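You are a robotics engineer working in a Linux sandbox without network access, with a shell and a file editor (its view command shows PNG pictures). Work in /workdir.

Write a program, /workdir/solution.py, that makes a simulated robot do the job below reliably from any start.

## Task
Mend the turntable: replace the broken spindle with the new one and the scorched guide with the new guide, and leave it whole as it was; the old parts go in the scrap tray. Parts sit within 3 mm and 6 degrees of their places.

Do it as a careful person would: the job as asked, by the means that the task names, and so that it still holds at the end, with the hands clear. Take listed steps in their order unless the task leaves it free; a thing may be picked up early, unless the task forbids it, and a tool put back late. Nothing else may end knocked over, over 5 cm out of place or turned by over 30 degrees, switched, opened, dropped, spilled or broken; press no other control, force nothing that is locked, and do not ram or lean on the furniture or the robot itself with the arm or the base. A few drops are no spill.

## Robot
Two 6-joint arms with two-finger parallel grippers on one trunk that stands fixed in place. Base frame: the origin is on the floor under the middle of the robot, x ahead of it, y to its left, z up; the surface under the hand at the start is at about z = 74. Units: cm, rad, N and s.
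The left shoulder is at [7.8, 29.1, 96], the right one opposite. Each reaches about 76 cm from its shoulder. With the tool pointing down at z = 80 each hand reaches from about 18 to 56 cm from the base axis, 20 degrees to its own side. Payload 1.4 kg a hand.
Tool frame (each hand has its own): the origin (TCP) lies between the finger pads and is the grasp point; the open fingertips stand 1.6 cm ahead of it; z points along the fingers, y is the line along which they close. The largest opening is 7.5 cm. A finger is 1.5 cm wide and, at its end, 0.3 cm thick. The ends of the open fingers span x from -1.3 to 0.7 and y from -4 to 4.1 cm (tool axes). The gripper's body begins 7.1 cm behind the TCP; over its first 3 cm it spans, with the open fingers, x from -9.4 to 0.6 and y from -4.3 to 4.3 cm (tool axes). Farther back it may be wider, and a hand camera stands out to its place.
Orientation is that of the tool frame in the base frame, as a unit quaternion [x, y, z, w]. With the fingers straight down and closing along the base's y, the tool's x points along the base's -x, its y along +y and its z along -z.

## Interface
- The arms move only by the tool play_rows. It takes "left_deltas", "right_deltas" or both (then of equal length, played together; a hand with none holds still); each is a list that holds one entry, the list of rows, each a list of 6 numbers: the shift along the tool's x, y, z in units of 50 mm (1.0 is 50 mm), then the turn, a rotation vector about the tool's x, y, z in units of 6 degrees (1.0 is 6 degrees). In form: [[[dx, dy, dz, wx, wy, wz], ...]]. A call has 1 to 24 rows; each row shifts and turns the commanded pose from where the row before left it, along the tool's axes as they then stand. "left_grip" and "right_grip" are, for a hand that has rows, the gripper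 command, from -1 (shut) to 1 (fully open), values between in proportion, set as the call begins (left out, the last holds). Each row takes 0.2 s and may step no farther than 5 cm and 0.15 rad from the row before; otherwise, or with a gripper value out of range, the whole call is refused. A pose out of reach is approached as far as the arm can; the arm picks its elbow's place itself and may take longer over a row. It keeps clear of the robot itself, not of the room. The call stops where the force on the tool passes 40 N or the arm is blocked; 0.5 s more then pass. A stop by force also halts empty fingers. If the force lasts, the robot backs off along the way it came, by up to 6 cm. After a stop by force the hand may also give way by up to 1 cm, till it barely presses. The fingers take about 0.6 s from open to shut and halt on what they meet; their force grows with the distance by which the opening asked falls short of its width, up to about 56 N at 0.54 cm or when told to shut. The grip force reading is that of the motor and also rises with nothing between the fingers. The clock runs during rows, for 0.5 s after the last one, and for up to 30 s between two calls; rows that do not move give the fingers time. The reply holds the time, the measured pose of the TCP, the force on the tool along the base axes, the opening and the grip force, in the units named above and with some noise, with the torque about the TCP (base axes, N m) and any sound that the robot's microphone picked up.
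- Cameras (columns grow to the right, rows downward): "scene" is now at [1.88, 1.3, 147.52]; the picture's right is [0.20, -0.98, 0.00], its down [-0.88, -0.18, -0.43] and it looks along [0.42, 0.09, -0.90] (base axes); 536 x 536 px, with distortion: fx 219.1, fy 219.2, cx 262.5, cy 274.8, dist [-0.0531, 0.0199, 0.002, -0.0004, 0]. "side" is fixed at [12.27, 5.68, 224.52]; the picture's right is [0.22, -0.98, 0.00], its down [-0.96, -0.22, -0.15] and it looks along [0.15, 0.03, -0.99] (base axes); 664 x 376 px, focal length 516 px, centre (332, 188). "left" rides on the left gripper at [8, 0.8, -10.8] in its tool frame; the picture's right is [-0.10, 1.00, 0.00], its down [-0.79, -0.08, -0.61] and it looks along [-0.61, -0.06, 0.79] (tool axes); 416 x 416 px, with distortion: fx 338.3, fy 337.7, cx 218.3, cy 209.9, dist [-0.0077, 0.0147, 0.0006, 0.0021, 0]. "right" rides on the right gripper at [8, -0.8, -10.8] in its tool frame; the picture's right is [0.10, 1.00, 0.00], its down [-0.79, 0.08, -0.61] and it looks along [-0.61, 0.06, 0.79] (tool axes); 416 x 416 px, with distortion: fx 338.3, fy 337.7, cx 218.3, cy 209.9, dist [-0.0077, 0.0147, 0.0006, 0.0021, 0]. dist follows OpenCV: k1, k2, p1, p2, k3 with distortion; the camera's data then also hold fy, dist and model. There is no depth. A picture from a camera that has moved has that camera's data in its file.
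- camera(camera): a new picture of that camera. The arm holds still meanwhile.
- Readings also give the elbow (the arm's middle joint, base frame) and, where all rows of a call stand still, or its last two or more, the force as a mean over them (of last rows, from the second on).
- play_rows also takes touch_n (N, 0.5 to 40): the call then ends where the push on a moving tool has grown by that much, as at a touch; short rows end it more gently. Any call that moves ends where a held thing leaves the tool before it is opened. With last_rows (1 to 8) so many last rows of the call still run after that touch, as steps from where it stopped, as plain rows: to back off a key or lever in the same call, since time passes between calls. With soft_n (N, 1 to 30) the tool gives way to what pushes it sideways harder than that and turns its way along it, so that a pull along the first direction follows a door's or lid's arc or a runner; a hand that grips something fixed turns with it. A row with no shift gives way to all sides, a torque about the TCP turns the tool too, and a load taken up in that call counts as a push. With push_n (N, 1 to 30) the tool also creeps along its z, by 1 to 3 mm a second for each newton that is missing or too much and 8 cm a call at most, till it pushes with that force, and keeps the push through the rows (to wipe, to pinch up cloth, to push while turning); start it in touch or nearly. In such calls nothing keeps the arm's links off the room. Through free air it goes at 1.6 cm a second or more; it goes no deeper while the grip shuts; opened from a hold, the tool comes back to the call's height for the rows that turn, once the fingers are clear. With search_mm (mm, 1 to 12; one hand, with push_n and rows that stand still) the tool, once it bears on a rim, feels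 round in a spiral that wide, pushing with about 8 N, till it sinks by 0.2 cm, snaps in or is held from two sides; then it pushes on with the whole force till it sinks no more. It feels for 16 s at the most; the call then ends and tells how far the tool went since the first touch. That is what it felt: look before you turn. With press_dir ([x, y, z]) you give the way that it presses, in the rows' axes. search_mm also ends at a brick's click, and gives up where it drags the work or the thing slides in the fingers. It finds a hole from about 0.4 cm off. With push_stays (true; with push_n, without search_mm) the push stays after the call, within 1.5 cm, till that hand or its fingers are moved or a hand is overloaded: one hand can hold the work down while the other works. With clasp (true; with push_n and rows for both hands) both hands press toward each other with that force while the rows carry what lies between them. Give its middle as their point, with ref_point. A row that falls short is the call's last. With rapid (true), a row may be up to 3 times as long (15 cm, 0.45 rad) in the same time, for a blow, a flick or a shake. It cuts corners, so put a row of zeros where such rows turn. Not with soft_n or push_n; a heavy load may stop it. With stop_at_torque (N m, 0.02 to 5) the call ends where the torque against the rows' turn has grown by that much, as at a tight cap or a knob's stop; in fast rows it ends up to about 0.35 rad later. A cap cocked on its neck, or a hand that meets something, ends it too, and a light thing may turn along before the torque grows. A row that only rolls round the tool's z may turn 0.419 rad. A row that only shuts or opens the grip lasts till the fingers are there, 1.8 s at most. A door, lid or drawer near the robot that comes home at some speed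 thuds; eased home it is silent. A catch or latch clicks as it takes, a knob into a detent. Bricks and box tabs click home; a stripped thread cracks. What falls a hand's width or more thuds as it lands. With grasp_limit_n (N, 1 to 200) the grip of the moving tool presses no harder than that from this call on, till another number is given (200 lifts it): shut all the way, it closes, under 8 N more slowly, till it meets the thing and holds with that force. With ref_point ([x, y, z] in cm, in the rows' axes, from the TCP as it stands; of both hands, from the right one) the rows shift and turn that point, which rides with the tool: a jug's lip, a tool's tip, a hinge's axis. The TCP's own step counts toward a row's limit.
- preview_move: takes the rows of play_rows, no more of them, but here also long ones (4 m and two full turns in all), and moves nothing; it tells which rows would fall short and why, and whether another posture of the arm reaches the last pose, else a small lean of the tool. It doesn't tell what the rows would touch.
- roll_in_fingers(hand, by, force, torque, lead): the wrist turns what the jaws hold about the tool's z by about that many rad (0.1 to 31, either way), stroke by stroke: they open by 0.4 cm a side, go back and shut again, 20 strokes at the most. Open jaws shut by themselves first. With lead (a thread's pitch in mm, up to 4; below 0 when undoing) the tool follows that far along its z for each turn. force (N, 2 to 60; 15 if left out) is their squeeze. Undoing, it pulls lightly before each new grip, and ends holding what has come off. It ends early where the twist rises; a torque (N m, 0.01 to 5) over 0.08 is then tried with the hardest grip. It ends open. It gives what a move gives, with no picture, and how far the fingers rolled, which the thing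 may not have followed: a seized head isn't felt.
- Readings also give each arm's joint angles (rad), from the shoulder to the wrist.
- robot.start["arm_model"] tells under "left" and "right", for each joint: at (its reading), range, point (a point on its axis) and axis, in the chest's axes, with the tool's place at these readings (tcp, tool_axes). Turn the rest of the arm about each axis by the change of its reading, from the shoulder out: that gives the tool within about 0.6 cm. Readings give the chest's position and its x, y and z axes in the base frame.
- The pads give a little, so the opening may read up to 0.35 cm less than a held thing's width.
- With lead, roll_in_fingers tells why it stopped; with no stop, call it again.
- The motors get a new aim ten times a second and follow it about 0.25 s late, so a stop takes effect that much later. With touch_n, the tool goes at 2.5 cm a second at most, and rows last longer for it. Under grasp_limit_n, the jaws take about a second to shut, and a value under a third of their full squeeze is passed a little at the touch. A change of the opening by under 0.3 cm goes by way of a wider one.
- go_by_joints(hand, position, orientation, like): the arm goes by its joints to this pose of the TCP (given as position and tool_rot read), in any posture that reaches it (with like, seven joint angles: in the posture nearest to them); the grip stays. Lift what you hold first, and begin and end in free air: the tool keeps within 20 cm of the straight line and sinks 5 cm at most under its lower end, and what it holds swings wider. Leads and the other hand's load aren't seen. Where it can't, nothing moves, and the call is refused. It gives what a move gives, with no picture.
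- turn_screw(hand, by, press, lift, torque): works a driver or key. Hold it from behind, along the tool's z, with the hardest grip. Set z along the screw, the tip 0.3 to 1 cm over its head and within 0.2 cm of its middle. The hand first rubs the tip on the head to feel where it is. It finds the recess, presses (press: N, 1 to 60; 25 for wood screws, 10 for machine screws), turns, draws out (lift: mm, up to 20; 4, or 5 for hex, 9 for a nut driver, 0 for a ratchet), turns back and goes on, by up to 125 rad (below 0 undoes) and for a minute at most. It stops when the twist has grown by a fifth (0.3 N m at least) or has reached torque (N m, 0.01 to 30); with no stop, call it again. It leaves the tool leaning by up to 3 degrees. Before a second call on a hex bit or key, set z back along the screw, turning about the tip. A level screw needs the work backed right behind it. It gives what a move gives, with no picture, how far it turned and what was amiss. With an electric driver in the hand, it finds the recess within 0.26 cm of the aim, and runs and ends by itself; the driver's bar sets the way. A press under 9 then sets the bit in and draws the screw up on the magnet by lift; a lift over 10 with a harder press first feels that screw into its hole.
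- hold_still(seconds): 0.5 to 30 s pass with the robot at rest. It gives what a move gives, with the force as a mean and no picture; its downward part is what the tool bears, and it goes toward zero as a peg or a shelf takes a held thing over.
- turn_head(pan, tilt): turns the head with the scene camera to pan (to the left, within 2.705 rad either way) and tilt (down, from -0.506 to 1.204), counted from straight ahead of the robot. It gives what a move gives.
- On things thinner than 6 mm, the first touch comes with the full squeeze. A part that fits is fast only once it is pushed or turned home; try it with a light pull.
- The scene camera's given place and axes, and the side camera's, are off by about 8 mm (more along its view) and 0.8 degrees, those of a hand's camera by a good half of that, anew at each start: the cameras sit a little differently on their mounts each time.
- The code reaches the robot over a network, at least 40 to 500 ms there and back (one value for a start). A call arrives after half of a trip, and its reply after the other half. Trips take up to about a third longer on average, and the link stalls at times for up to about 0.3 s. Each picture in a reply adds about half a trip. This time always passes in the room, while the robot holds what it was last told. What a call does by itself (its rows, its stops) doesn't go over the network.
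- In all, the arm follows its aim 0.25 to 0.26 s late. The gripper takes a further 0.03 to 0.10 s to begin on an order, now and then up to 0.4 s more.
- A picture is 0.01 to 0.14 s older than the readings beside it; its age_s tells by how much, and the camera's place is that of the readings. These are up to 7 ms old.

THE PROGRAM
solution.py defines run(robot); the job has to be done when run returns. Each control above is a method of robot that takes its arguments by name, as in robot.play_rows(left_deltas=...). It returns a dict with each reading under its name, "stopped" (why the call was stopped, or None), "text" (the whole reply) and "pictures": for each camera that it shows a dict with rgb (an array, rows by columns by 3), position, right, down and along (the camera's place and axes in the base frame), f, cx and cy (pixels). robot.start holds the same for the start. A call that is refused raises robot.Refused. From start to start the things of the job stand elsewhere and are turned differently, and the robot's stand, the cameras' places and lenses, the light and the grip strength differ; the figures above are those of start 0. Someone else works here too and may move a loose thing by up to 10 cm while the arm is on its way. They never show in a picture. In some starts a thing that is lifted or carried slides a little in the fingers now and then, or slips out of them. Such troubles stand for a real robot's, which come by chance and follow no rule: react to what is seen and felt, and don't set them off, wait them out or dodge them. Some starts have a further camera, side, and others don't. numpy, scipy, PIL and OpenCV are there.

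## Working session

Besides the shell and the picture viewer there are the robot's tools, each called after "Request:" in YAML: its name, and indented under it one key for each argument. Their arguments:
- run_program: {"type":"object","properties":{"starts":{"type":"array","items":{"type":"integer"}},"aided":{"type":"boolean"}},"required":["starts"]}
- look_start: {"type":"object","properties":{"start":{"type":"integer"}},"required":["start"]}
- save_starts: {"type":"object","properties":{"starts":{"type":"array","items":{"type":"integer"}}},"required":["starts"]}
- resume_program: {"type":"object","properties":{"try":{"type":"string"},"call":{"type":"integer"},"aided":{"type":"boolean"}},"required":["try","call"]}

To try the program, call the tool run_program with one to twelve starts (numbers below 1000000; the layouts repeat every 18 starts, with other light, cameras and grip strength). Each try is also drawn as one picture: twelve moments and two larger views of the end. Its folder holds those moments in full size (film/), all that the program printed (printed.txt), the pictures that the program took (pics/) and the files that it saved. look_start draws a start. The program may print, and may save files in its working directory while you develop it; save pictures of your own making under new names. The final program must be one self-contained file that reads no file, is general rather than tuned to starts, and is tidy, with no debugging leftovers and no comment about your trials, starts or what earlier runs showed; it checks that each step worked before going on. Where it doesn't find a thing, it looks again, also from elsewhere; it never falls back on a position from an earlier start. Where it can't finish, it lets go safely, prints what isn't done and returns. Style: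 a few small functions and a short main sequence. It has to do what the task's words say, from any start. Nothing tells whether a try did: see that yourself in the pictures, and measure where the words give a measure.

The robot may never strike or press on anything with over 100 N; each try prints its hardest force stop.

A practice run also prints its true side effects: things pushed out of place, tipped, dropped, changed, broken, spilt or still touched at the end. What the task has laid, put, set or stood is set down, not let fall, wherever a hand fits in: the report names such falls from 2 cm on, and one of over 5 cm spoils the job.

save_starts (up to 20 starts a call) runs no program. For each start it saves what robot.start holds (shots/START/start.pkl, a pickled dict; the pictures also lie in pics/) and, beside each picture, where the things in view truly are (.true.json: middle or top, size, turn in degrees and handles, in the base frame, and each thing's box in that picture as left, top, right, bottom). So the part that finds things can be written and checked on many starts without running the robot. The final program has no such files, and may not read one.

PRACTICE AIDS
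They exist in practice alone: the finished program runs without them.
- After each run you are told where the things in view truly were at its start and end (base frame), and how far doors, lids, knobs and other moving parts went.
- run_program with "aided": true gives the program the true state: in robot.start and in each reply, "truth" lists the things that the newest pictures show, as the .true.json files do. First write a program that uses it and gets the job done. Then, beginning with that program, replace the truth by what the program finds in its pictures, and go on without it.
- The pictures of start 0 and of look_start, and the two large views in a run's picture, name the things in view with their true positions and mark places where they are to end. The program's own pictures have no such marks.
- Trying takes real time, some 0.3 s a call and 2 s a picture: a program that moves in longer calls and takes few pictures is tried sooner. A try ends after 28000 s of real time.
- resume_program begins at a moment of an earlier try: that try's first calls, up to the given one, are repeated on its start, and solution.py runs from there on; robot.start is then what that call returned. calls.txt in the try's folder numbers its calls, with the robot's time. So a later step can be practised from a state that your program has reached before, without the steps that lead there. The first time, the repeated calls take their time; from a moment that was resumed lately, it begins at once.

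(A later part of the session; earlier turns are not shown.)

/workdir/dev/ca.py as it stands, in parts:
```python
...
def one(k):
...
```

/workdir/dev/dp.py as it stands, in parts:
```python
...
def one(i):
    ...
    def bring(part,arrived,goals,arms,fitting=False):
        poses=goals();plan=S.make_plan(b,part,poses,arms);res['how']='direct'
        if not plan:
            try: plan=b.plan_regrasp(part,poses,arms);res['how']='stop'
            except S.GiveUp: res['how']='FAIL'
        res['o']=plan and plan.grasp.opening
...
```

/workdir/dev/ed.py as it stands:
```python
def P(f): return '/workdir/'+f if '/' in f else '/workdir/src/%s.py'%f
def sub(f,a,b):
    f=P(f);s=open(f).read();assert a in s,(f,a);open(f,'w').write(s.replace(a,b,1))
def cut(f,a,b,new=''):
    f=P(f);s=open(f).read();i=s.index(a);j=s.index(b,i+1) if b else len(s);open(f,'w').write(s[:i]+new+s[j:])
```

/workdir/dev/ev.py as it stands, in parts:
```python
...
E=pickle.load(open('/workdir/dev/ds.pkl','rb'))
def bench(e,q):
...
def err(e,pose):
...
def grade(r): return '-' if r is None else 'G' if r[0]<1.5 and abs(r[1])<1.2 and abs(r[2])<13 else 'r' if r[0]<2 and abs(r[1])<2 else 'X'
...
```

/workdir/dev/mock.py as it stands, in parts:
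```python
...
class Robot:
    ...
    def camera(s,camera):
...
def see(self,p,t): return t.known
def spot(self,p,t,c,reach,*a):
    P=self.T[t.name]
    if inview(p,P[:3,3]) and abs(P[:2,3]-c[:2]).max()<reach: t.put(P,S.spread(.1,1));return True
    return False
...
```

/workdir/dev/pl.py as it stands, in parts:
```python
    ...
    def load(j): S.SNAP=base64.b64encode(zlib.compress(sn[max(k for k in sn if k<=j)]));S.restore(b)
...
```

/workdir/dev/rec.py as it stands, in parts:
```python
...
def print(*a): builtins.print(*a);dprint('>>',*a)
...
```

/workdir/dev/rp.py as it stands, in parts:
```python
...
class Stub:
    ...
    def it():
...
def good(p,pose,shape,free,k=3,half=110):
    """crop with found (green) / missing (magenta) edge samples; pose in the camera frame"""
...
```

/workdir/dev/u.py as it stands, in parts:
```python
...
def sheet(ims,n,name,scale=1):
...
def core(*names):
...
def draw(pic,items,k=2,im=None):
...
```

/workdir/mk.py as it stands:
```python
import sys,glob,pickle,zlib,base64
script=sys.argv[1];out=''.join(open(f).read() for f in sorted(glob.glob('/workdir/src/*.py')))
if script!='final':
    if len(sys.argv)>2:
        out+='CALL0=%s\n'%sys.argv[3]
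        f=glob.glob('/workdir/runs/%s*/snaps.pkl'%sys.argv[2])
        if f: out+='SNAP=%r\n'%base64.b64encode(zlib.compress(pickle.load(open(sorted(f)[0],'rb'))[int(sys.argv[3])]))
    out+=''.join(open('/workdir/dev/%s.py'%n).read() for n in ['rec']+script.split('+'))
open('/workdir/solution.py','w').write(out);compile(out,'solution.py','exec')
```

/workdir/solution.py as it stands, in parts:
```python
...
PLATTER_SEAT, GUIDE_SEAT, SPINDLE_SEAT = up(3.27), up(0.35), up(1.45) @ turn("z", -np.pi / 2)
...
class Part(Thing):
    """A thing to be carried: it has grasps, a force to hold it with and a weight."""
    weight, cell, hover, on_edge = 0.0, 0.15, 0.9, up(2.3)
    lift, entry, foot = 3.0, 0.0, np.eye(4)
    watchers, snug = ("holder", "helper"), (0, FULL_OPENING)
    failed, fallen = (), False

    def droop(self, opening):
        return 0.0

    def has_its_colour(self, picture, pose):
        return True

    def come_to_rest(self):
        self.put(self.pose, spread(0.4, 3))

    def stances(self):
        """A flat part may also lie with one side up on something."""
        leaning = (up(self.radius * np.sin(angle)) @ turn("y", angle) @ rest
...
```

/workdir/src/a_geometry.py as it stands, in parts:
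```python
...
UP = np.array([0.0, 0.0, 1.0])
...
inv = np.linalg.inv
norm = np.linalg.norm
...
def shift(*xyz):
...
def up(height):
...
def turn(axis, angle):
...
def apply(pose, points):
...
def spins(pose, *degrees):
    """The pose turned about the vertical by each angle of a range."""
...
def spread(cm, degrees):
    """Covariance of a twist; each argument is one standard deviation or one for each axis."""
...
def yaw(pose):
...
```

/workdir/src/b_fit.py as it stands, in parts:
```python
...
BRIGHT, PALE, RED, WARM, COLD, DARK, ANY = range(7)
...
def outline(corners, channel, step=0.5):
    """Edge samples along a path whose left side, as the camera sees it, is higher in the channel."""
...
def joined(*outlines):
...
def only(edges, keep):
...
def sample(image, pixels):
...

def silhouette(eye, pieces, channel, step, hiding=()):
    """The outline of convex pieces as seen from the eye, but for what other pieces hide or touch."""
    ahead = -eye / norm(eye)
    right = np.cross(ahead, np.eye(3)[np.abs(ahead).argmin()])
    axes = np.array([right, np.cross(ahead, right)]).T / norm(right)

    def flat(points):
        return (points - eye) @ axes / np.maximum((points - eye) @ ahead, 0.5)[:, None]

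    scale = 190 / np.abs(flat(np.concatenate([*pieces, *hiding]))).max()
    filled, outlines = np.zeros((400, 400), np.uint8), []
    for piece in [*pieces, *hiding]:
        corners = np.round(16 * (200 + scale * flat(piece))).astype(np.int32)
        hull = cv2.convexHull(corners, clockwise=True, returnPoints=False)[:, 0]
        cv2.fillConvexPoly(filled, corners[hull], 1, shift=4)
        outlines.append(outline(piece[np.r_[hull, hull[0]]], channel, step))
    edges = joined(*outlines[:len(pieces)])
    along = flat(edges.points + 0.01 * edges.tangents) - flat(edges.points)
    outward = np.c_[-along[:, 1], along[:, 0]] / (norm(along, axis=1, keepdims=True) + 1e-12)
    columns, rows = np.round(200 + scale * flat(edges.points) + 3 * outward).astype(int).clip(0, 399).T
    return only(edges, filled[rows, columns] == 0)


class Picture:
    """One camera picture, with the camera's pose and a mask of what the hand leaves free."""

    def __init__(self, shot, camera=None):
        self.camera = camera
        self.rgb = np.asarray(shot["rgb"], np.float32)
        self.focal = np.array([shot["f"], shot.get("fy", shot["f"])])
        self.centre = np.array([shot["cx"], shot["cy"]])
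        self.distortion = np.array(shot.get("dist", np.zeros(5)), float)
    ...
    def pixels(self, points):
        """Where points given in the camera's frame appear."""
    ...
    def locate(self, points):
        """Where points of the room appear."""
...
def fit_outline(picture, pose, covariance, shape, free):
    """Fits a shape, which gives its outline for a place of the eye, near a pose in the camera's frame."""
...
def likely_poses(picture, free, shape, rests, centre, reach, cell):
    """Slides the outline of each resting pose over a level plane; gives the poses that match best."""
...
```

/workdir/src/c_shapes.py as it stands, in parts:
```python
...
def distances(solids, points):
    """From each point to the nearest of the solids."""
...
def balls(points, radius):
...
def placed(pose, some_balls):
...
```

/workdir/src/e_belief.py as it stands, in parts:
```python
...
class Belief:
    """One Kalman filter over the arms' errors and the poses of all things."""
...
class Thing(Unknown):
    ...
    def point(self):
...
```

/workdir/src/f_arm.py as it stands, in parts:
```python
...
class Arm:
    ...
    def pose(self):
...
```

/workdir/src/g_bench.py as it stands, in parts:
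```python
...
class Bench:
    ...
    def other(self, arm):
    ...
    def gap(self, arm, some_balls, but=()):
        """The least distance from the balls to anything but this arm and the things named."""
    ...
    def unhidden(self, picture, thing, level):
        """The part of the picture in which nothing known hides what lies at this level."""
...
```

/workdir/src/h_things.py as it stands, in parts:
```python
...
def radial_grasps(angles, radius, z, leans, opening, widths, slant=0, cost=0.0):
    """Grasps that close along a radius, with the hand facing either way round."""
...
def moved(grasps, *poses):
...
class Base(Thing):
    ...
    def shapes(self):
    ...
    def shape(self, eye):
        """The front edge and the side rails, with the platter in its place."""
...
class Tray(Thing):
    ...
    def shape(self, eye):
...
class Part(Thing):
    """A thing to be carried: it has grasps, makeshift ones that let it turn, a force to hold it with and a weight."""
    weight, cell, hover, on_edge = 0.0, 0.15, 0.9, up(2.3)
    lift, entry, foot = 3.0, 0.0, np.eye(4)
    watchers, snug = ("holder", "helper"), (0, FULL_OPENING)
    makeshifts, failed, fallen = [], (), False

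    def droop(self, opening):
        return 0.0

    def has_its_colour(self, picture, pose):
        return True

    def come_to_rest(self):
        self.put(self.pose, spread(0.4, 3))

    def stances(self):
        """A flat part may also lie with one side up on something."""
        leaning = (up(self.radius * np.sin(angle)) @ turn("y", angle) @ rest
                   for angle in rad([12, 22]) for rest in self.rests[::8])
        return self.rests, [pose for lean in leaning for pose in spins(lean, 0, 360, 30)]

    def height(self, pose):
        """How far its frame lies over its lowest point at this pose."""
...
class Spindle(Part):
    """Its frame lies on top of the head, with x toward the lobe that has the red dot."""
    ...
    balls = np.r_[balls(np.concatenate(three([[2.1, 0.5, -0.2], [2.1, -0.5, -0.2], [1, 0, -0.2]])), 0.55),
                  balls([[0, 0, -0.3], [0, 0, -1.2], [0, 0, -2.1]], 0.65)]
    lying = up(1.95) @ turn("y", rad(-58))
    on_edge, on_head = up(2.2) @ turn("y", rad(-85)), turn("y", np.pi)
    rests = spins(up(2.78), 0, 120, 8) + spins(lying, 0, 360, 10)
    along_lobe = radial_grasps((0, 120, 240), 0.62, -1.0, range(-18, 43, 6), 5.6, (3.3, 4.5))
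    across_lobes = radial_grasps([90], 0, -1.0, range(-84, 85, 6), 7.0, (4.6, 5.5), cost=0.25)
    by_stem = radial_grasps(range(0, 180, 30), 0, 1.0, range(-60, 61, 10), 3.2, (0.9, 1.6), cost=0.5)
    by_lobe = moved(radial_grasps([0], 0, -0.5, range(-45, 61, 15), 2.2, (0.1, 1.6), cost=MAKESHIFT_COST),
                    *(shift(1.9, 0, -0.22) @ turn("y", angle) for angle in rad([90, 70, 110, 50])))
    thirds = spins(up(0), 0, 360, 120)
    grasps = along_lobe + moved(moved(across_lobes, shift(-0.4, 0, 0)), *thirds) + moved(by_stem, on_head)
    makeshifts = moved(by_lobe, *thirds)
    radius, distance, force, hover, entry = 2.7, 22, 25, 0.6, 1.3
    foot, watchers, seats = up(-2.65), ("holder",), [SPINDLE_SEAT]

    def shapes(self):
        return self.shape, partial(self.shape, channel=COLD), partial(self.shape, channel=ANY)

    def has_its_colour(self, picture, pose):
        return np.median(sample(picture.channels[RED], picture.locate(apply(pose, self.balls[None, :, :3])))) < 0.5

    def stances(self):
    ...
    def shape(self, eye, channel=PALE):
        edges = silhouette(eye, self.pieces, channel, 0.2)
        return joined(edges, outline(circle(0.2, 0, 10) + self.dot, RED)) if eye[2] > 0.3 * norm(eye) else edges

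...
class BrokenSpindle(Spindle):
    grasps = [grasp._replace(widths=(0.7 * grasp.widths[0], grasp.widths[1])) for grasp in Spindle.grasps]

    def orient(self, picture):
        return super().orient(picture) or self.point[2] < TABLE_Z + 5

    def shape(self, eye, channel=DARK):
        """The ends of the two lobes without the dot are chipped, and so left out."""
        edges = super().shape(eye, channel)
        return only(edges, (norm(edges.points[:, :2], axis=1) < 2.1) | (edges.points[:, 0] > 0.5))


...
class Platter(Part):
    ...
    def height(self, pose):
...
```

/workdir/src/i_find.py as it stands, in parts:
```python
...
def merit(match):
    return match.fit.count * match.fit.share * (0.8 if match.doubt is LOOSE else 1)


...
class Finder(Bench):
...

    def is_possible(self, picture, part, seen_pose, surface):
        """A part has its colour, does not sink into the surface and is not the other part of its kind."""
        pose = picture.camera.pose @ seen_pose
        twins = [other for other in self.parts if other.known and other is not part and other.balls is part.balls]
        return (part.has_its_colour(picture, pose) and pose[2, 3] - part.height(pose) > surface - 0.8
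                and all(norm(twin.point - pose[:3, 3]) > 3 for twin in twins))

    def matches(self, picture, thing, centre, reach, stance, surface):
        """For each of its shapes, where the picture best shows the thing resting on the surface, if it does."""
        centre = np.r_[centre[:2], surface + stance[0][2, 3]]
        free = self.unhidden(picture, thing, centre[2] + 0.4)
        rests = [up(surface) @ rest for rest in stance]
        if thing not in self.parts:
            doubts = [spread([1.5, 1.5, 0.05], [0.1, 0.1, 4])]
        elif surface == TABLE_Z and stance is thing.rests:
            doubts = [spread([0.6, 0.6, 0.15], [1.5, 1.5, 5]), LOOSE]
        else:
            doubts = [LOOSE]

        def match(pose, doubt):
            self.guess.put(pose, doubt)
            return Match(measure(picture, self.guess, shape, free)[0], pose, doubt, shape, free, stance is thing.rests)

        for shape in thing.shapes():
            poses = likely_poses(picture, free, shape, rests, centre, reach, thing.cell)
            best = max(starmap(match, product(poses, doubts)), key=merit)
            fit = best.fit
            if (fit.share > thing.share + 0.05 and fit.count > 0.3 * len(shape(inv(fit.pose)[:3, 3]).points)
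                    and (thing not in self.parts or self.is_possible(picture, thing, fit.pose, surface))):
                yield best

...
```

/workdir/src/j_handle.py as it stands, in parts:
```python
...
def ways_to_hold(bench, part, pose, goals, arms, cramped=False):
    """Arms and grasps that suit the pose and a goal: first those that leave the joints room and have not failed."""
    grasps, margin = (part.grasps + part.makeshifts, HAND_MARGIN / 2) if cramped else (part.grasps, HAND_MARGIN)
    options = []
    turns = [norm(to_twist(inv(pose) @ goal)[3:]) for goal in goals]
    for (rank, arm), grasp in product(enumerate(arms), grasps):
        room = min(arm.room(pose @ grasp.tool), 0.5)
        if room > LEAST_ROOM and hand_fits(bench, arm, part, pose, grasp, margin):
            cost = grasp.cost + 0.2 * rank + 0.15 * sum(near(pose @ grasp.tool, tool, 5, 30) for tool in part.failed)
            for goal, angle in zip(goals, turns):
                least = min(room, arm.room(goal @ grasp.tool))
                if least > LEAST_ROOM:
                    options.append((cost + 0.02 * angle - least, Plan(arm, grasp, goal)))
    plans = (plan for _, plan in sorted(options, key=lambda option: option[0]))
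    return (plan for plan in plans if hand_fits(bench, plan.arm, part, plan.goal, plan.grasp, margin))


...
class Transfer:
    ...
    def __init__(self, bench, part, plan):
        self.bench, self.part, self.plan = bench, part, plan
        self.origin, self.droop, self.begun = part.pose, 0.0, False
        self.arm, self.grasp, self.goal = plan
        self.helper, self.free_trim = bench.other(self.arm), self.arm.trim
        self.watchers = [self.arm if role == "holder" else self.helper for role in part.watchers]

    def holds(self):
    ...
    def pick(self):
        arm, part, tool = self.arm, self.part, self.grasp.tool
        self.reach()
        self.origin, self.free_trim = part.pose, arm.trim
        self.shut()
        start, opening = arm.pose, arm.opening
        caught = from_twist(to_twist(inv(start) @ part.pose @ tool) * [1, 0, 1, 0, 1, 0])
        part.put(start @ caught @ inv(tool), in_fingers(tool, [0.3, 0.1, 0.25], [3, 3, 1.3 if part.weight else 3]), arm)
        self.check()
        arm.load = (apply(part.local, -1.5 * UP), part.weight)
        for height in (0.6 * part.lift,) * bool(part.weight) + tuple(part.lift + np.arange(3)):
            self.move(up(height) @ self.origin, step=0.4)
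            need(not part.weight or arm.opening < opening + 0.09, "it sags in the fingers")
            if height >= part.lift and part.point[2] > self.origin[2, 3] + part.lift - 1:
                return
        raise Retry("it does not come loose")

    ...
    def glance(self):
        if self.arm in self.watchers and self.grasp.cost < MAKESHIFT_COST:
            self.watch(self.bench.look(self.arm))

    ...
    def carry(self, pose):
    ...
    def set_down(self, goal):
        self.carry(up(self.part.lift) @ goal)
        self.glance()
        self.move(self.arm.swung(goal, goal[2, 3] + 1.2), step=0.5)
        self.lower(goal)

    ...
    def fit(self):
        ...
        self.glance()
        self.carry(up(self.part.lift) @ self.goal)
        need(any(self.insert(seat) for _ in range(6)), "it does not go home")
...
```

```bash
cd /workdir/dev; cat > cb.py <<'E'
from ev import *
R=[]
for k,n,C in pickle.load(open('/workdir/dev/ca.pkl','rb')):
    e=E[k];b,p,part=bench(e,e['pics'][n]);rows=[]
    for c in C:
        if c['share']>.6 and c['count']>.25*c['total']:
            P=p.camera.pose@c['fit'];Q=S.turn('z',S.yaw(P@inv(c['pose'])))@c['pose'];Q=S.shift((P-Q)[:2,3],0)@Q
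            def g(P):
                B=S.placed(P,part.balls)
                return min([(B[:,2]-74-B[:,3]).min()]+[(S.distances(t.solids,S.apply(inv(t.pose),B[:,:3]))-B[:,3]).min() for t in b.things if t.known and t.solids])
            px=p.locate(S.apply(P,part.balls[None,:,:3]));col={ch:S.sample(p.channels[ch],px)[0] for ch in (S.PALE,S.RED,S.WARM,S.BRIGHT)}
            r=err(e,P);rows.append(dict(c,P=P,gr=grade(r),err=r,gap=g(P),gap0=g(Q),col=col,ok=b.is_possible(p,part,c['fit'],c['surface']),sink=P[2,3]-part.height(P)-c['surface']))
    R.append((k,n,e['key'][0][0],e['run'],rows))
pickle.dump(R,open('/workdir/dev/cb.pkl','wb'))
for kind in 'bn':
  for gr in 'GrX':
    A=[c for r in R if r[2]==kind for c in r[4] if c['gr']==gr and c['ok'] and c['share']>.65 and c['count']>.3*c['total']]
    print(kind,gr,len(A))
    for nm,f in dict(gap=lambda c:c['gap'],gap0=lambda c:c['gap0'],blue=lambda c:np.median(c['col'][S.PALE]),blue85=lambda c:np.percentile(c['col'][S.PALE],85),warm=lambda c:np.median(c['col'][S.WARM])).items():
        print('   ',nm,np.percentile([f(c) for c in A],[1,5,25,50,75,95,99]).round(2))
E
python cb.py
```

```text
b G 348
    gap [-0.84 -0.74 -0.44 -0.19  0.22  0.54  0.72]
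    gap0 [-0.8  -0.74 -0.37 -0.34  0.41  0.45  0.47]
    blue [0.24 0.32 0.4  0.48 0.59 0.81 0.83]
    blue85 [0.38 0.41 0.49 0.57 0.68 0.93 1.07]
    warm [0.08 0.09 0.12 0.16 0.18 0.26 0.27]
b r 188
    gap [-1.19 -0.85 -0.61 -0.35  0.23  0.64  0.83]
    gap0 [-1.24 -0.86 -0.41 -0.37  0.41  0.43  0.45]
    blue [0.21 0.26 0.37 0.41 0.48 0.64 0.72]
    blue85 [0.3  0.34 0.44 0.48 0.54 0.78 0.96]
    warm [0.08 0.09 0.13 0.18 0.19 0.21 0.26]
b X 207
    gap [-2.77 -1.91 -0.8  -0.5   0.39  4.47  5.03]
    gap0 [-2.78 -1.9  -0.78 -0.41  0.41  4.71  4.78]
    blue [0.25 0.31 0.44 0.57 0.74 1.08 1.42]
    blue85 [0.33 0.39 0.54 0.68 0.94 1.5  1.66]
    warm [-0.04  0.02  0.09  0.13  0.18  0.28  0.39]
n G 334
    gap [-0.7  -0.6  -0.03  0.23  0.45  0.76  1.01]
    gap0 [-0.75 -0.57 -0.    0.04  0.8   0.84  0.84]
    blue [0.65 0.79 1.14 1.39 1.63 1.78 1.91]
    blue85 [0.95 1.12 1.47 1.64 1.71 1.96 1.96]
    warm [0.01 0.01 0.03 0.04 0.06 0.12 0.12]
n r 185
    gap [-1.36 -1.07 -0.54 -0.18  0.18  0.6   1.2 ]
    gap0 [-1.36 -1.08 -0.35 -0.    0.06  0.8   0.84]
    blue [0.62 0.73 1.25 1.45 1.63 1.91 1.92]
    blue85 [0.79 0.84 1.42 1.55 1.69 1.96 1.96]
    warm [0.01 0.01 0.02 0.04 0.08 0.12 0.13]
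n X 116
    gap [-1.97 -1.9  -0.74  0.29  1.65  4.46  5.03]
    gap0 [-1.96 -1.89 -0.77 -0.    0.8   5.1   5.14]
    blue [0.34 0.54 0.74 0.87 0.99 1.71 1.73]
    blue85 [0.61 0.71 0.96 1.1  1.26 1.82 1.93]
    warm [-0.01  0.01  0.03  0.06  0.13  0.21  0.32]
```

```bash
cd /workdir/dev; cat > cc.py <<'E'
import pickle,numpy as np,itertools as it
from collections import Counter
R=pickle.load(open('cb.pkl','rb'));PALE,RED,WARM=1,2,3
def pick(rows,ok,merit,first,sure):
    D=[]
    for key,g in it.groupby(rows,lambda c:(c['usual'],c['surface'],c['ch'])):
        g=list(g);good=lambda c:c['share']>.65 and c['count']>.3*c['total'] and ok(c)
        if first: g=list(filter(good,g))
        if not g: continue
        c=max(g,key=merit)
        if good(c):
            if sure(c): return c['gr']+'!'
            D.append(c)
    return max(D,key=merit)['gr'] if D else '-'
m0=lambda c:c['count']*c['share']*(.8 if c['loose'] else 1)
m1=lambda c:c['count']*(c['share']-.5)*(.8 if c['loose'] else 1)
m2=lambda c:c['count']*(c['share']-.5)*(.8 if c['loose'] else 1)*(.75 if c['ch']==6 else 1)
m3=lambda c:c['count']**.5*(c['share']-.5)*(.9 if c['loose'] else 1)*(.8 if c['ch']==6 else 1)
s0=lambda c:c['usual'] and c['share']>.85 and c['count']>55
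s1=lambda c:c['usual'] and c['share']>(.92 if c['ch']==6 else .85) and c['count']>55
def ok1(kind):
    def f(c):
        b=np.median(c['col'][PALE]);w=np.median(c['col'][WARM])
        return c['ok'] and -1<c['gap']<1.2 and (b<.95 if kind=='b' else b>.55 and w<.2)
    return f
if __name__=='__main__':
  for nm,ok,m,f,s in [('now',lambda k:lambda c:c['ok'],m0,0,s0),('f',ok1,m0,1,s0),('m1',ok1,m1,1,s0),('m2',ok1,m2,1,s0),('m3',ok1,m3,1,s0),('m2s1',ok1,m2,1,s1)]:
    O=[(r,pick(r[4],ok(r[2]),m,f,s)) for r in R]
    print(nm,sorted(Counter(o for r,o in O).items()))
    print('    ',' | '.join('%d%s '%(k,g[0][0][2])+''.join(o for r,o in g) for k,g in ((k,list(g)) for k,g in it.groupby(O,lambda x:x[0][0])) if any(o[0]!='G' for r,o in g)))
E
python cc.py
```

```text
now [('-', 5), ('G', 31), ('G!', 29), ('X', 20), ('r', 16), ('r!', 1)]
     0n rG!G! | 4n rG!G! | 9b -rG | 10b Gr | 12n r!r- | 14b G!G!X | 24n rG!G! | 32n G!-G | 33b -XG-GG | 34b rGrrrX | 35n XXXXXG | 36b XXrrXX | 37b XXGGG | 39n XG!GGG!X | 42b G!XG!G! | 43b GrrXXX | 44b Grr
f [('-', 5), ('G', 33), ('G!', 29), ('X', 17), ('r', 17), ('r!', 1)]
     0n rG!G! | 4n rG!G! | 9b -rG | 10b Gr | 11n r | 12n r!r- | 14b G!G!X | 24n rG!G! | 32n G!-G | 33b -XG-GG | 34b rGrrrX | 35n GXXXXG | 36b XXrrXX | 37b XXGGG | 39n XG!GGG!G | 42b G!XG!G! | 43b GrrGXX | 44b Grr
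m1 [('-', 5), ('G', 34), ('G!', 29), ('X', 15), ('r', 18), ('r!', 1)]
     0n rG!G! | 4n rG!G! | 9b -rG | 10b Gr | 12n r!r- | 14b G!G!X | 18b GrG | 20b GGr | 24n rG!G! | 32n G!-G | 33b -XG-XG | 34b rrrrrX | 35n GGXXGG | 36b XXrrXX | 37b XXGGG | 42b G!XG!G! | 43b GrGGXX | 44b Grr
m2 [('-', 5), ('G', 36), ('G!', 29), ('X', 15), ('r', 16), ('r!', 1)]
     0n rG!G! | 4n rG!G! | 9b -rG | 10b Gr | 12n r!r- | 14b G!G!X | 20b GGr | 24n rG!G! | 32n G!-G | 33b -XG-XG | 34b rrrrrX | 35n GGXXGG | 36b XXrrXX | 37b XXGGG | 39n XG!GGG!G | 42b G!rG!G! | 43b GGGGXX | 44b GGr
m3 [('-', 5), ('G', 35), ('G!', 29), ('X', 16), ('r', 16), ('r!', 1)]
     0n XG!G! | 4n rG!G! | 9b -rG | 10b Gr | 12n r!r- | 14b G!G!X | 18b GrG | 20b GGr | 24n rG!G! | 32n G!-G | 33b -XG-XG | 34b rrrrrX | 35n GGXXGG | 36b XXrrXX | 37b XXXGG | 39n XG!GGG!G | 42b G!rG!G! | 43b GGGGGX | 44b GGr
m2s1 [('-', 5), ('G', 42), ('G!', 23), ('X', 15), ('r', 16), ('r!', 1)]
     0n rG!G! | 4n rG!G! | 9b -rG | 10b Gr | 12n r!r- | 14b GG!X | 20b GGr | 24n rG!G! | 32n G!-G | 33b -XG-XG | 34b rrrrrX | 35n GGXXGG | 36b XXrrXX | 37b XXGGG | 39n XG!GGGG | 42b GrGG | 43b GGGGXX | 44b GGr
```

```bash
cd /workdir/dev; cat > cd.py <<'E'
from ev import *
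from cc import ok1,m2,R,it
def one(k):
    e=E[k];V=[]
    for q in e['pics']:
        b,p,part=bench(e,q);V.append((p,p.camera.pose,b.unhidden(p,part,e['key'][1][2]+.8)))
    out=[]
    for kk,n,kind,run,rows in R:
        if kk!=k: continue
        for key,g in it.groupby(rows,lambda c:(c['usual'],c['surface'],c['ch'])):
            g=[c for c in g if c['share']>.65 and c['count']>.3*c['total'] and ok1(kind)(c)]
            if g:
                c=max(g,key=m2)
                F=[[S.fit_outline(p,inv(C)@c['P'],S.spread(.4,4),sh,fr)[2:] for sh in part.shapes()] for p,C,fr in V]
                out.append((n,c,np.array(F)))
    return k,out
if __name__=='__main__':
    from multiprocessing import Pool
    pickle.dump(Pool(2).map(one,[33,34,35,36,37,39,43,44,9,14],1),open('/workdir/dev/cd.pkl','wb'))
E
sed -i "s#open('cb.pkl'#open('/workdir/dev/cb.pkl'#" cc.py; time timeout 560 python cd.py; cat > ce.py <<'E'
import pickle,numpy as np
for k,out in pickle.load(open('cd.pkl','rb')):
    s=''
    for N in (1,2,3,4,6):
        A=[(np.maximum(0,(F[:N,:,1]*(F[:N,:,0]-.5)*[1,1,.75]).max(1)).mean(),c,F) for n,c,F in out if n<N]
        if A:
            v,c,F=max(A,key=lambda a:a[0]);x=max([a[0] for a in A if a[1]['gr']=='X']+[0]);s+=' | %s %.0f/%.0f e%.1f %+.0f'%(c['gr'],v,x,c['err'][0],c['err'][2])
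        else: s+=' | -'
    print(k,len(out),s,F[:,:,0].max(1).round(2))
E
python ce.py
```

```text
33 13  | - | X 11/11 e2.8 +26 | G 9/7 e0.8 +6 | G 8/5 e0.8 +6 | G 7/6 e0.8 +6 [0.66 0.63 0.89 0.65 0.75 0.58]
34 15  | r 12/0 e1.3 -21 | r 10/0 e1.0 -20 | r 9/0 e1.0 -20 | r 9/0 e1.0 -20 | r 7/1 e1.0 -20 [0.77 0.77 0.73 0.74 0.7  0.58]
35 25  | G 28/0 e0.5 -2 | G 24/15 e0.5 -2 | G 18/12 e0.8 +0 | G 16/9 e0.8 +0 | G 21/8 e0.6 +0 [1.   0.98 0.74 0.78 1.   0.89]
36 23  | X 11/11 e5.7 -96 | X 9/9 e5.7 -96 | X 10/10 e5.7 -96 | X 10/10 e5.7 -96 | X 7/7 e5.7 -96 [0.79 0.62 0.68 0.67 0.2  0.58]
37 16  | X 9/9 e6.0 +26 | G 11/10 e0.5 +6 | G 12/10 e0.5 +6 | G 13/9 e0.6 +2 | G 12/8 e0.7 -1 [0.72 0.72 0.76 0.88 0.71]
39 42  | G 15/4 e0.8 +3 | G 32/5 e0.8 +3 | G 28/3 e0.6 +1 | G 26/3 e0.7 +1 | G 25/3 e0.5 +1 [0.82 0.99 0.84 0.84 0.89 0.83]
43 37  | X 15/15 e2.0 -27 | r 15/15 e2.0 -26 | G 13/12 e1.0 -2 | G 15/11 e0.9 -2 | G 16/9 e0.9 -2 [0.86 0.88 0.86 0.81 0.9  0.91]
44 24  | G 20/0 e0.9 -3 | G 19/0 e0.9 -3 | r 19/0 e1.8 -18 | r 19/0 e1.8 -18 | r 19/0 e1.8 -18 [0.82 0.92 0.95]
9 5  | - | - | G 13/0 e0.2 +4 | G 13/0 e0.2 +4 | G 13/0 e0.2 +4 [0.77 0.78 0.8  0.84 0.78 0.77]
14 7  | G 21/0 e0.9 -1 | G 24/0 e0.9 -1 | G 23/4 e0.9 -1 | G 17/3 e0.9 -1 | G 17/7 e0.9 -1 [0.92 0.8  0.91 0.56 0.75]
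real	1m7.734s
user	2m8.540s
sys	0m1.885s
```

```bash
cd /workdir/dev; cat > cf.py <<'E'
from ev import *
from cc import ok1,m2,R,it
ims=[]
for k,n,kind,run,rows in R:
    if k in (33,34,36,37,43):
        g=[c for c in rows if c['share']>.65 and c['count']>.3*c['total'] and ok1(kind)(c)]
        if g and max(g,key=m2)['gr']=='X':
            c=max(g,key=m2);e=E[k];b,p,part=bench(e,e['pics'][n]);im=draw(p,[(c['fit'],part.shape(inv(c['fit'])[:3,3]).points,(0,255,0))],2)
            u=np.clip((p.locate(np.array(e['key'][1]))+p.pixels(c['fit'][:3,3]))/2,75,341).astype(int)*2;im=im[u[1]-150:u[1]+150,u[0]-150:u[0]+150].copy()
            cv2.putText(im,'%d.%d %.2f/%d c%d z%.0f e%.0f'%(k,n,c['share'],c['count'],c['ch'],c['P'][2,3],c['err'][0]),(2,14),0,.5,(0,255,255),1);ims.append(im)
sheet(ims,5,'a')
E
python cf.py
```

```text
(no output)
```

View /workdir/v/a.png

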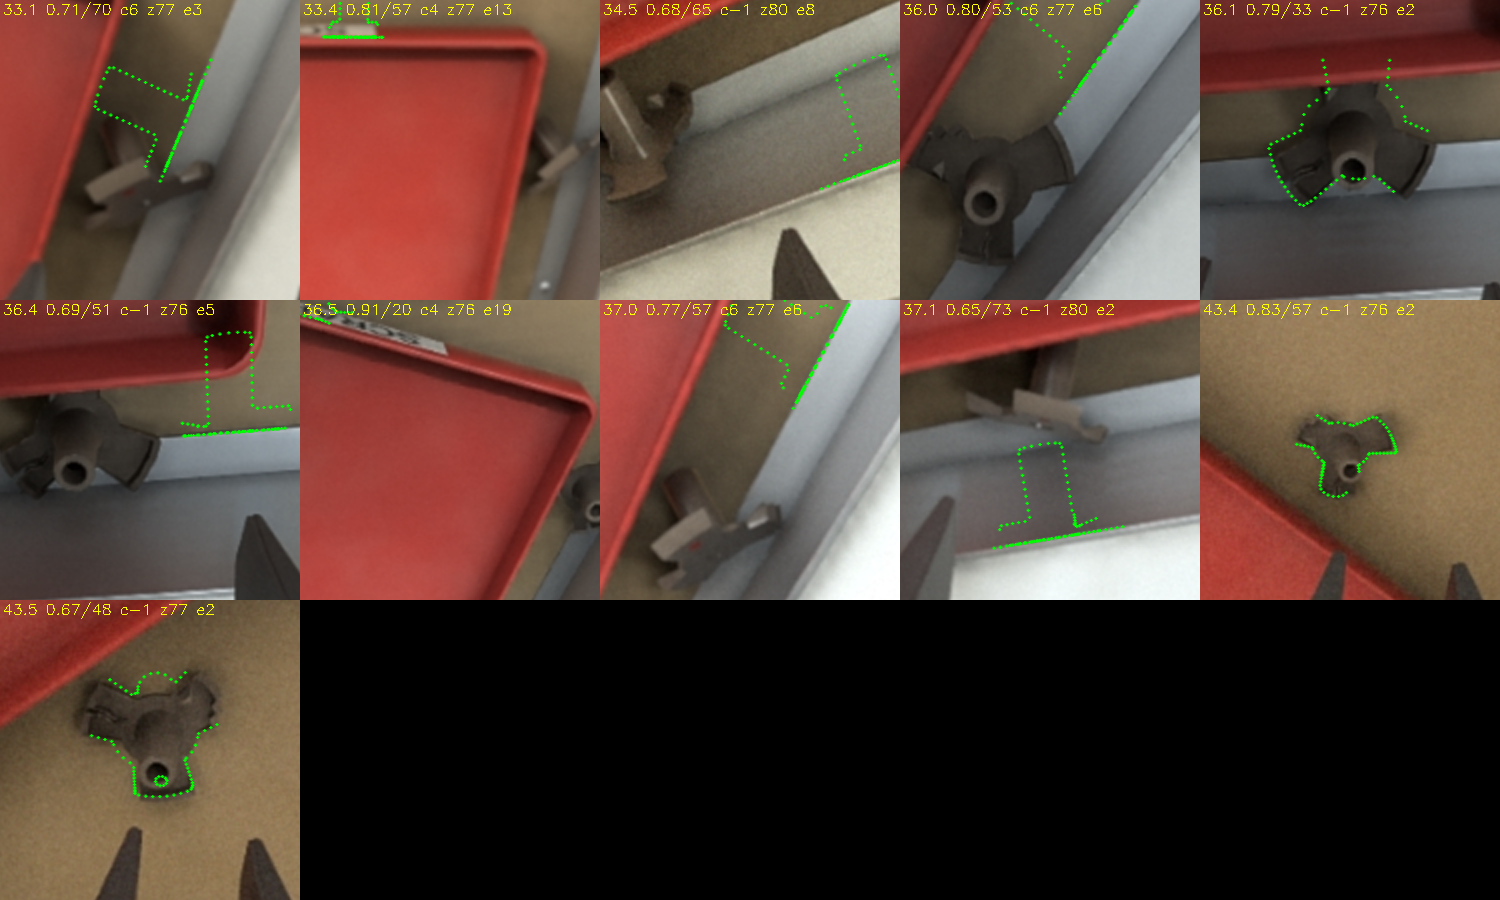

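```bash
cd /workdir/dev; cat > e.py <<'E'
from ed import *
cut('b_fit','def silhouette(','class Picture','''def flattened(eye, points):
    """Where the eye sees the points on the plane through the origin that faces it."""
    ahead = -eye / norm(eye)
    right = np.cross(ahead, np.eye(3)[np.abs(ahead).argmin()])
    axes = np.array([right, np.cross(ahead, right)]).T / norm(right)
    return (points - eye) @ axes * norm(eye) / np.maximum((points - eye) @ ahead, 0.5)[:, None]


def thinned(eye, edges, step):
    """Leaves out edge samples that the eye sees crowded together."""
    places = flattened(eye, edges.points)
    keep = np.ones(len(places), bool)
    for index, crowd in enumerate(np.triu(cdist(places, places) < step, 1)):
        keep &= ~(crowd & keep[index])
    return only(edges, keep)


def silhouette(eye, pieces, channel, step, hiding=()):
    """The outline of convex pieces as seen from the eye, but for what other pieces hide or touch."""
    ahead = -eye / norm(eye)
    right = np.cross(ahead, np.eye(3)[np.abs(ahead).argmin()])
    axes = np.array([right, np.cross(ahead, right)]).T / norm(right)

    def flat(points):
        return (points - eye) @ axes / np.maximum((points - eye) @ ahead, 0.5)[:, None]

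    scale = 190 / np.abs(flat(np.concatenate([*pieces, *hiding]))).max()
    filled, outlines = np.zeros((400, 400), np.uint8), []
    for piece in [*pieces, *hiding]:
        corners = np.round(16 * (200 + scale * flat(piece))).astype(np.int32)
        hull = cv2.convexHull(corners, clockwise=True, returnPoints=False)[:, 0]
        cv2.fillConvexPoly(filled, corners[hull], 1, shift=4)
        outlines.append(outline(piece[np.r_[hull, hull[0]]], channel, step))
    edges = joined(*outlines[:len(pieces)])
    along = flat(edges.points + 0.01 * edges.tangents) - flat(edges.points)
    outward = np.c_[-along[:, 1], along[:, 0]] / (norm(along, axis=1, keepdims=True) + 1e-12)
    columns, rows = np.round(200 + scale * flat(edges.points) + 3 * outward).astype(int).clip(0, 399).T
    return only(edges, filled[rows, columns] == 0)


''')
cut('b_fit','def flattened(','def silhouette(','''def thinned(eye, edges, step):
    """Leaves out edge samples that the eye sees crowded together."""
    crowds = np.triu(cdist(edges.points - eye, edges.points - eye, "cosine") < (step / norm(eye)) ** 2 / 2, 1)
    keep = np.ones(len(crowds), bool)
    for index in np.flatnonzero(crowds.any(1)):
        keep &= ~(crowds[index] & keep[index])
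    return only(edges, keep)


''')
sub('h_things','edges = silhouette(eye, self.pieces, channel, 0.2)\n','edges = thinned(eye, silhouette(eye, self.pieces, channel, 0.2), 0.15)\n')
E
python e.py; python - <<'E'
from u import *
S=core();import time
b=S.Belief();s=S.Spindle(b,'s')
for a in (0,20,35,58,75,90,120,180):
    eye=22*np.array([np.sin(np.radians(a))*.8,np.sin(np.radians(a))*.6,np.cos(np.radians(a))]);print(a,len(S.silhouette(eye,s.pieces,1,.2).points),len(S.thinned(eye,S.silhouette(eye,s.pieces,1,.2),.15).points),end='; ')
E
cp cb.pkl cb0.pkl; (python ca.py && python cb.py >/dev/null && python cc.py) > o2.txt 2>&1; cat o2.txt
```

```text
0 96 84; 20 96 80; 35 97 72; 58 99 70; 75 102 71; 90 115 72; 120 98 72; 180 96 84; 
Still running in the background as job /tmp/bash_jobs.1000/c769e603bb10 (pid 20587).
```

```bash
cd /workdir/dev; grep -A1 -E "^(now|m1|m2) " o2.txt | cut -c1-330
```

```text
now [('-', 6), ('G', 48), ('G!', 14), ('X', 12), ('r', 20), ('r!', 2)]
     0n rG!G! | 4n rG!G! | 9b -r- | 10b Gr | 11n r! | 12n r!r- | 14b GGX | 18b Grr | 20b rGX | 24n rG!G! | 32n G!Xr | 33b --GGXG | 34b rrXrr- | 35n GGXXrG | 36b rXXrXX | 37b rGGGG | 42b GrGG | 43b GGGGGX | 44b GGr
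--
m1 [('-', 9), ('G', 48), ('G!', 15), ('X', 5), ('r', 23), ('r!', 2)]
     0n rG!G! | 4n rG!G! | 9b -r- | 10b Gr | 11n r! | 12n r!r- | 14b GGX | 18b Grr | 20b rGr | 24n rG!G! | 32n G!-r | 33b --GGrG | 34b rrrrr- | 35n GG-GGG | 36b rXrr-X | 37b rGGGG | 38b GrGGGG | 42b GXG!G | 43b GGGGGX | 44b GGr
m2 [('-', 9), ('G', 47), ('G!', 15), ('X', 6), ('r', 23), ('r!', 2)]
     0n rG!G! | 4n XG!G! | 9b -r- | 10b Gr | 11n r! | 12n r!r- | 14b GGX | 18b Grr | 20b rGr | 24n rG!G! | 32n G!-r | 33b --GGrG | 34b rrrrr- | 35n GG-GGG | 36b rXrr-X | 37b rGXGG | 38b GrGGGG | 42b GrG!G | 43b GGGGGX | 44b GGr
```

```bash
cd /workdir/dev; python - <<'E'
from cc import *
def mk(lo,nb,nw):
    return lambda kind:lambda c:c['ok'] and lo<c['gap']<1.2 and (np.median(c['col'][PALE])<1 if kind=='b' else np.median(c['col'][PALE])>nb and np.median(c['col'][WARM])<nw)
for a in [(-1,.55,.2),(-9,.55,.2),(-9,.5,9),(-9,0,9),(-9,0,.25)]:
    print(a,sorted(Counter(pick(r[4],mk(*a)(r[2]),m1,1,s0) for r in R).items()))
E
cat > e.py <<'E'
from ed import *
sub('h_things','silhouette(eye, self.pieces, channel, 0.2), 0.15)','silhouette(eye, self.pieces, channel, 0.16), 0.12)')
sub('i_find','match.fit.count * match.fit.share * (','match.fit.count * (match.fit.share - 0.5) * (')
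cut('i_find','    def is_possible(','    def matches(','''    def is_possible(self, picture, part, seen_pose, surface):
        """A part has its colour, neither floats nor sinks into the surface, and is not the other part of its kind."""
        pose = picture.camera.pose @ seen_pose
        twins = [other for other in self.parts if other.known and other is not part and other.balls is part.balls]
        return (part.has_its_colour(picture, pose) and pose[2, 3] - part.height(pose) > surface - 0.8
                and self.gap(picture.camera.holder, placed(pose, part.balls), [part]) < 1.2
                and all(norm(twin.point - pose[:3, 3]) > 3 for twin in twins))

''')
cut('i_find','        for shape in thing.shapes():\n            poses = likely_poses','    def spot(','''        def will_do(found):
            fit = found.fit
            return (fit.share > thing.share + 0.05 and fit.count > 0.3 * len(shape(inv(fit.pose)[:3, 3]).points)
                    and (thing not in self.parts or self.is_possible(picture, thing, fit.pose, surface)))

        for shape in thing.shapes():
            poses = likely_poses(picture, free, shape, rests, centre, reach, thing.cell)
            yield from sorted(filter(will_do, starmap(match, product(poses, doubts))), key=merit)[-1:]

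''')
cut('h_things','    def has_its_colour(self, picture, pose):\n        return np.median','    def stances(self):\n        """It may also lie on its head','''    def has_its_colour(self, picture, pose):
        pixels = picture.locate(apply(pose, self.balls[None, :, :3]))
        red, pale = (np.median(sample(picture.channels[channel], pixels)) for channel in (RED, PALE))
        return red < 0.5 and self.paleness[0] < pale < self.paleness[1]

''')
sub('h_things','''    foot, watchers, seats = up(-2.65), ("holder",), [SPINDLE_SEAT]''','''    foot, watchers, seats, paleness = up(-2.65), ("holder",), [SPINDLE_SEAT], (0.5, np.inf)''')
sub('h_things','''grasp.widths[1])) for grasp in Spindle.grasps]
''','''grasp.widths[1])) for grasp in Spindle.grasps]
    paleness = (0.0, 1.0)
''')
# scoop
cut('h_things','    by_lobe = moved(','    thirds = ')
sub('h_things','''    thirds = spins(up(0), 0, 360, 120)
    grasps = along_lobe + moved(moved(across_lobes, shift(-0.4, 0, 0)), *thirds) + moved(by_stem, on_head)
    makeshifts = moved(by_lobe, *thirds)
''','''    thirds = spins(up(0), 0, 360, 120)
    grasps = along_lobe + moved(moved(across_lobes, shift(-0.4, 0, 0)), *thirds) + moved(by_stem, on_head)
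    anyhow = radial_grasps(range(0, 180, 15), 0, 0.9, range(-15, 46, 15), 6.5, (0.1, 5.6), cost=MAKESHIFT_COST)
''')
sub('h_things','''    def stances(self):
        """It may also lie on its head''','''    def makeshifts(self):
        middle = apply(self.pose, -1.2 * UP)
        return moved(self.anyhow, inv(self.pose) @ shift(middle[:2], self.point[2] - self.height(self.pose)))

    def stances(self):
        """It may also lie on its head''')
sub('h_things','''    """A thing to be carried: it has grasps, makeshift ones that let it turn, a force to hold it with and a weight."""''','''    """A thing to be carried: it has grasps, a force to hold it with and a weight."""''')
sub('h_things','''    makeshifts, failed, fallen = [], (), False
''','''    failed, fallen = (), False

    def makeshifts(self):
        """Grasps from above that take it by whatever the fingers meet; it may turn in them."""
        return []
''')
sub('j_handle','part.grasps + part.makeshifts,','part.grasps + part.makeshifts(),')
sub('j_handle','''        self.watchers = [self.arm if role == "holder" else self.helper for role in part.watchers]
''','''        self.lift, self.watchers = part.lift, [self.arm if role == "holder" else self.helper for role in part.watchers]
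        if self.grasp.cost >= MAKESHIFT_COST:
            self.lift, self.watchers = part.lift + 2.5, []
''')
sub('j_handle','''        for height in (0.6 * part.lift,) * bool(part.weight) + tuple(part.lift + np.arange(3)):''','''        for height in (0.6 * self.lift,) * bool(part.weight) + tuple(self.lift + np.arange(3)):''')
sub('j_handle','if height >= part.lift and part.point[2] > self.origin[2, 3] + part.lift - 1:','if height >= self.lift and part.point[2] > self.origin[2, 3] + self.lift - 1:')
sub('j_handle',' and self.grasp.cost < MAKESHIFT_COST:',':')
sub('j_handle','''        self.carry(up(self.part.lift) @ goal)''','''        self.carry(up(self.lift) @ goal)''')
sub('j_handle','''        self.carry(up(self.part.lift) @ self.goal)''','''        self.carry(up(self.lift) @ self.goal)''')
E
python e.py; sed -i 's/if not plan:$/if not plan and not fitting: plan=S.make_plan(b,part,poses,arms,True);res["how"]="cramp"\n        if not plan:/' dp.py; time timeout 550 python dp.py fails
```

```text
(-1, 0.55, 0.2) [('-', 8), ('G', 48), ('G!', 15), ('X', 6), ('r', 23), ('r!', 2)]
(-9, 0.55, 0.2) [('-', 7), ('G', 47), ('G!', 15), ('X', 7), ('r', 24), ('r!', 2)]
(-9, 0.5, 9) [('-', 7), ('G', 47), ('G!', 15), ('X', 7), ('r', 24), ('r!', 2)]
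(-9, 0, 9) [('-', 6), ('G', 47), ('G!', 15), ('X', 8), ('r', 24), ('r!', 2)]
(-9, 0, 0.25) [('-', 7), ('G', 47), ('G!', 15), ('X', 7), ('r', 24), ('r!', 2)]
[(('new', 'gap', 'FAIL'), 1), (('new', 'gap', 'stop'), 3), (('new', 'table', 'FAIL'), 5), (('new', 'table', 'stop'), 24), (('old', 'base', 'cramp'), 1), (('old', 'gap', 'FAIL'), 1), (('old', 'gap', 'cramp'), 19), (('old', 'gap', 'stop'), 2)]
Counter({6.5: 47, None: 7, 3.2: 2}) max t 27
24 old (43, -2) [  7.3 -19.1  -3.1] axis [-0.1 -1.  -0.3]
155 new (33, -2) [ -5.7 -20.   -3.2] axis [ 0.9 -0.2 -0.4]
162 new (43, 3) [ -8.3 -17.6  -2.7] axis [-0.6 -0.7  0.5]
221 new (33, -2) [ -9.1 -21.7  -2.7] axis [-0.6  0.4  0.7]
243 new (33, -2) [-11.2 -17.6  -2.8] axis [0.6 0.5 0.6]
281 new (48, 13) [ -2.1 -17.3  -2.7] axis [ 0.6 -0.6  0.5]
298 new (33, -2) [-19.6 -18.6  -3. ] axis [-0.2  0.8  0.6]
real	3m12.500s
user	5m52.081s
sys	0m0.324s
```

```bash
cd /workdir/dev; cat > e.py <<'E'
from ed import *
sub('h_things','self.paleness[0] < pale < self.paleness[1]','pale < self.palest')
sub('h_things','seats, paleness = up(-2.65), ("holder",), [SPINDLE_SEAT], (0.5, np.inf)','seats, palest = up(-2.65), ("holder",), [SPINDLE_SEAT], np.inf')
sub('h_things','    paleness = (0.0, 1.0)','    palest = 1.0')
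E
python e.py; timeout 500 python mock.py > o2.txt; paste <(cut -d'|' -f1 o1.txt) <(cut -d'|' -f1 o2.txt); diff <(cut -d'|' -f2-7 o1.txt) <(cut -d'|' -f2-7 o2.txt) | cut -c1-200; cd ..; python mk.py z4
```

```text
1 29s calls 184 pics 63 rows 1484 	1 52s calls 184 pics 63 rows 1484 
2 10s calls 185 pics 63 rows 1410 	2 13s calls 185 pics 63 rows 1410 
3 11s calls 185 pics 63 rows 1436 	3 13s calls 185 pics 63 rows 1438 
4 10s calls 183 pics 63 rows 1360 	4 10s calls 183 pics 63 rows 1360 
5 12s calls 206 pics 70 rows 1521 	5 12s calls 206 pics 70 rows 1521 
6 11s calls 185 pics 63 rows 1439 	6 16s calls 185 pics 63 rows 1439 
7 11s calls 190 pics 63 rows 1520 	7 14s calls 190 pics 63 rows 1520 
8 12s calls 185 pics 63 rows 1481 	8 16s calls 185 pics 63 rows 1476 
9 10s calls 182 pics 63 rows 1361 	9 12s calls 182 pics 63 rows 1361 
10 26s calls 221 pics 73 rows 1640 	10 36s calls 221 pics 73 rows 1640 
11 11s calls 184 pics 63 rows 1419 	11 13s calls 184 pics 63 rows 1419 
12 10s calls 183 pics 63 rows 1376 	12 12s calls 183 pics 63 rows 1376 
13 11s calls 187 pics 63 rows 1457 	13 12s calls 187 pics 63 rows 1457 
14 12s calls 188 pics 63 rows 1496 	14 14s calls 188 pics 63 rows 1497 
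15 10s calls 185 pics 63 rows 1444 	15 12s calls 185 pics 63 rows 1444 
16 11s calls 187 pics 63 rows 1489 	16 14s calls 187 pics 63 rows 1489 
17 36s calls 187 pics 63 rows 1491 	17 118s calls 187 pics 63 rows 1491 
18 10s calls 187 pics 63 rows 1461 	18 14s calls 187 pics 63 rows 1463 
```

```bash
cd /workdir; python mk.py z4; tail -3 solution.py
```

```text
    for i in range(b.stage,len(steps)):
        b.stage=i;dprint('=====',steps[i].__name__,len(r.log)-1);steps[i]()
    print('spindle replaced',b.in_tray(b.old_spindle),b.snapped)
```

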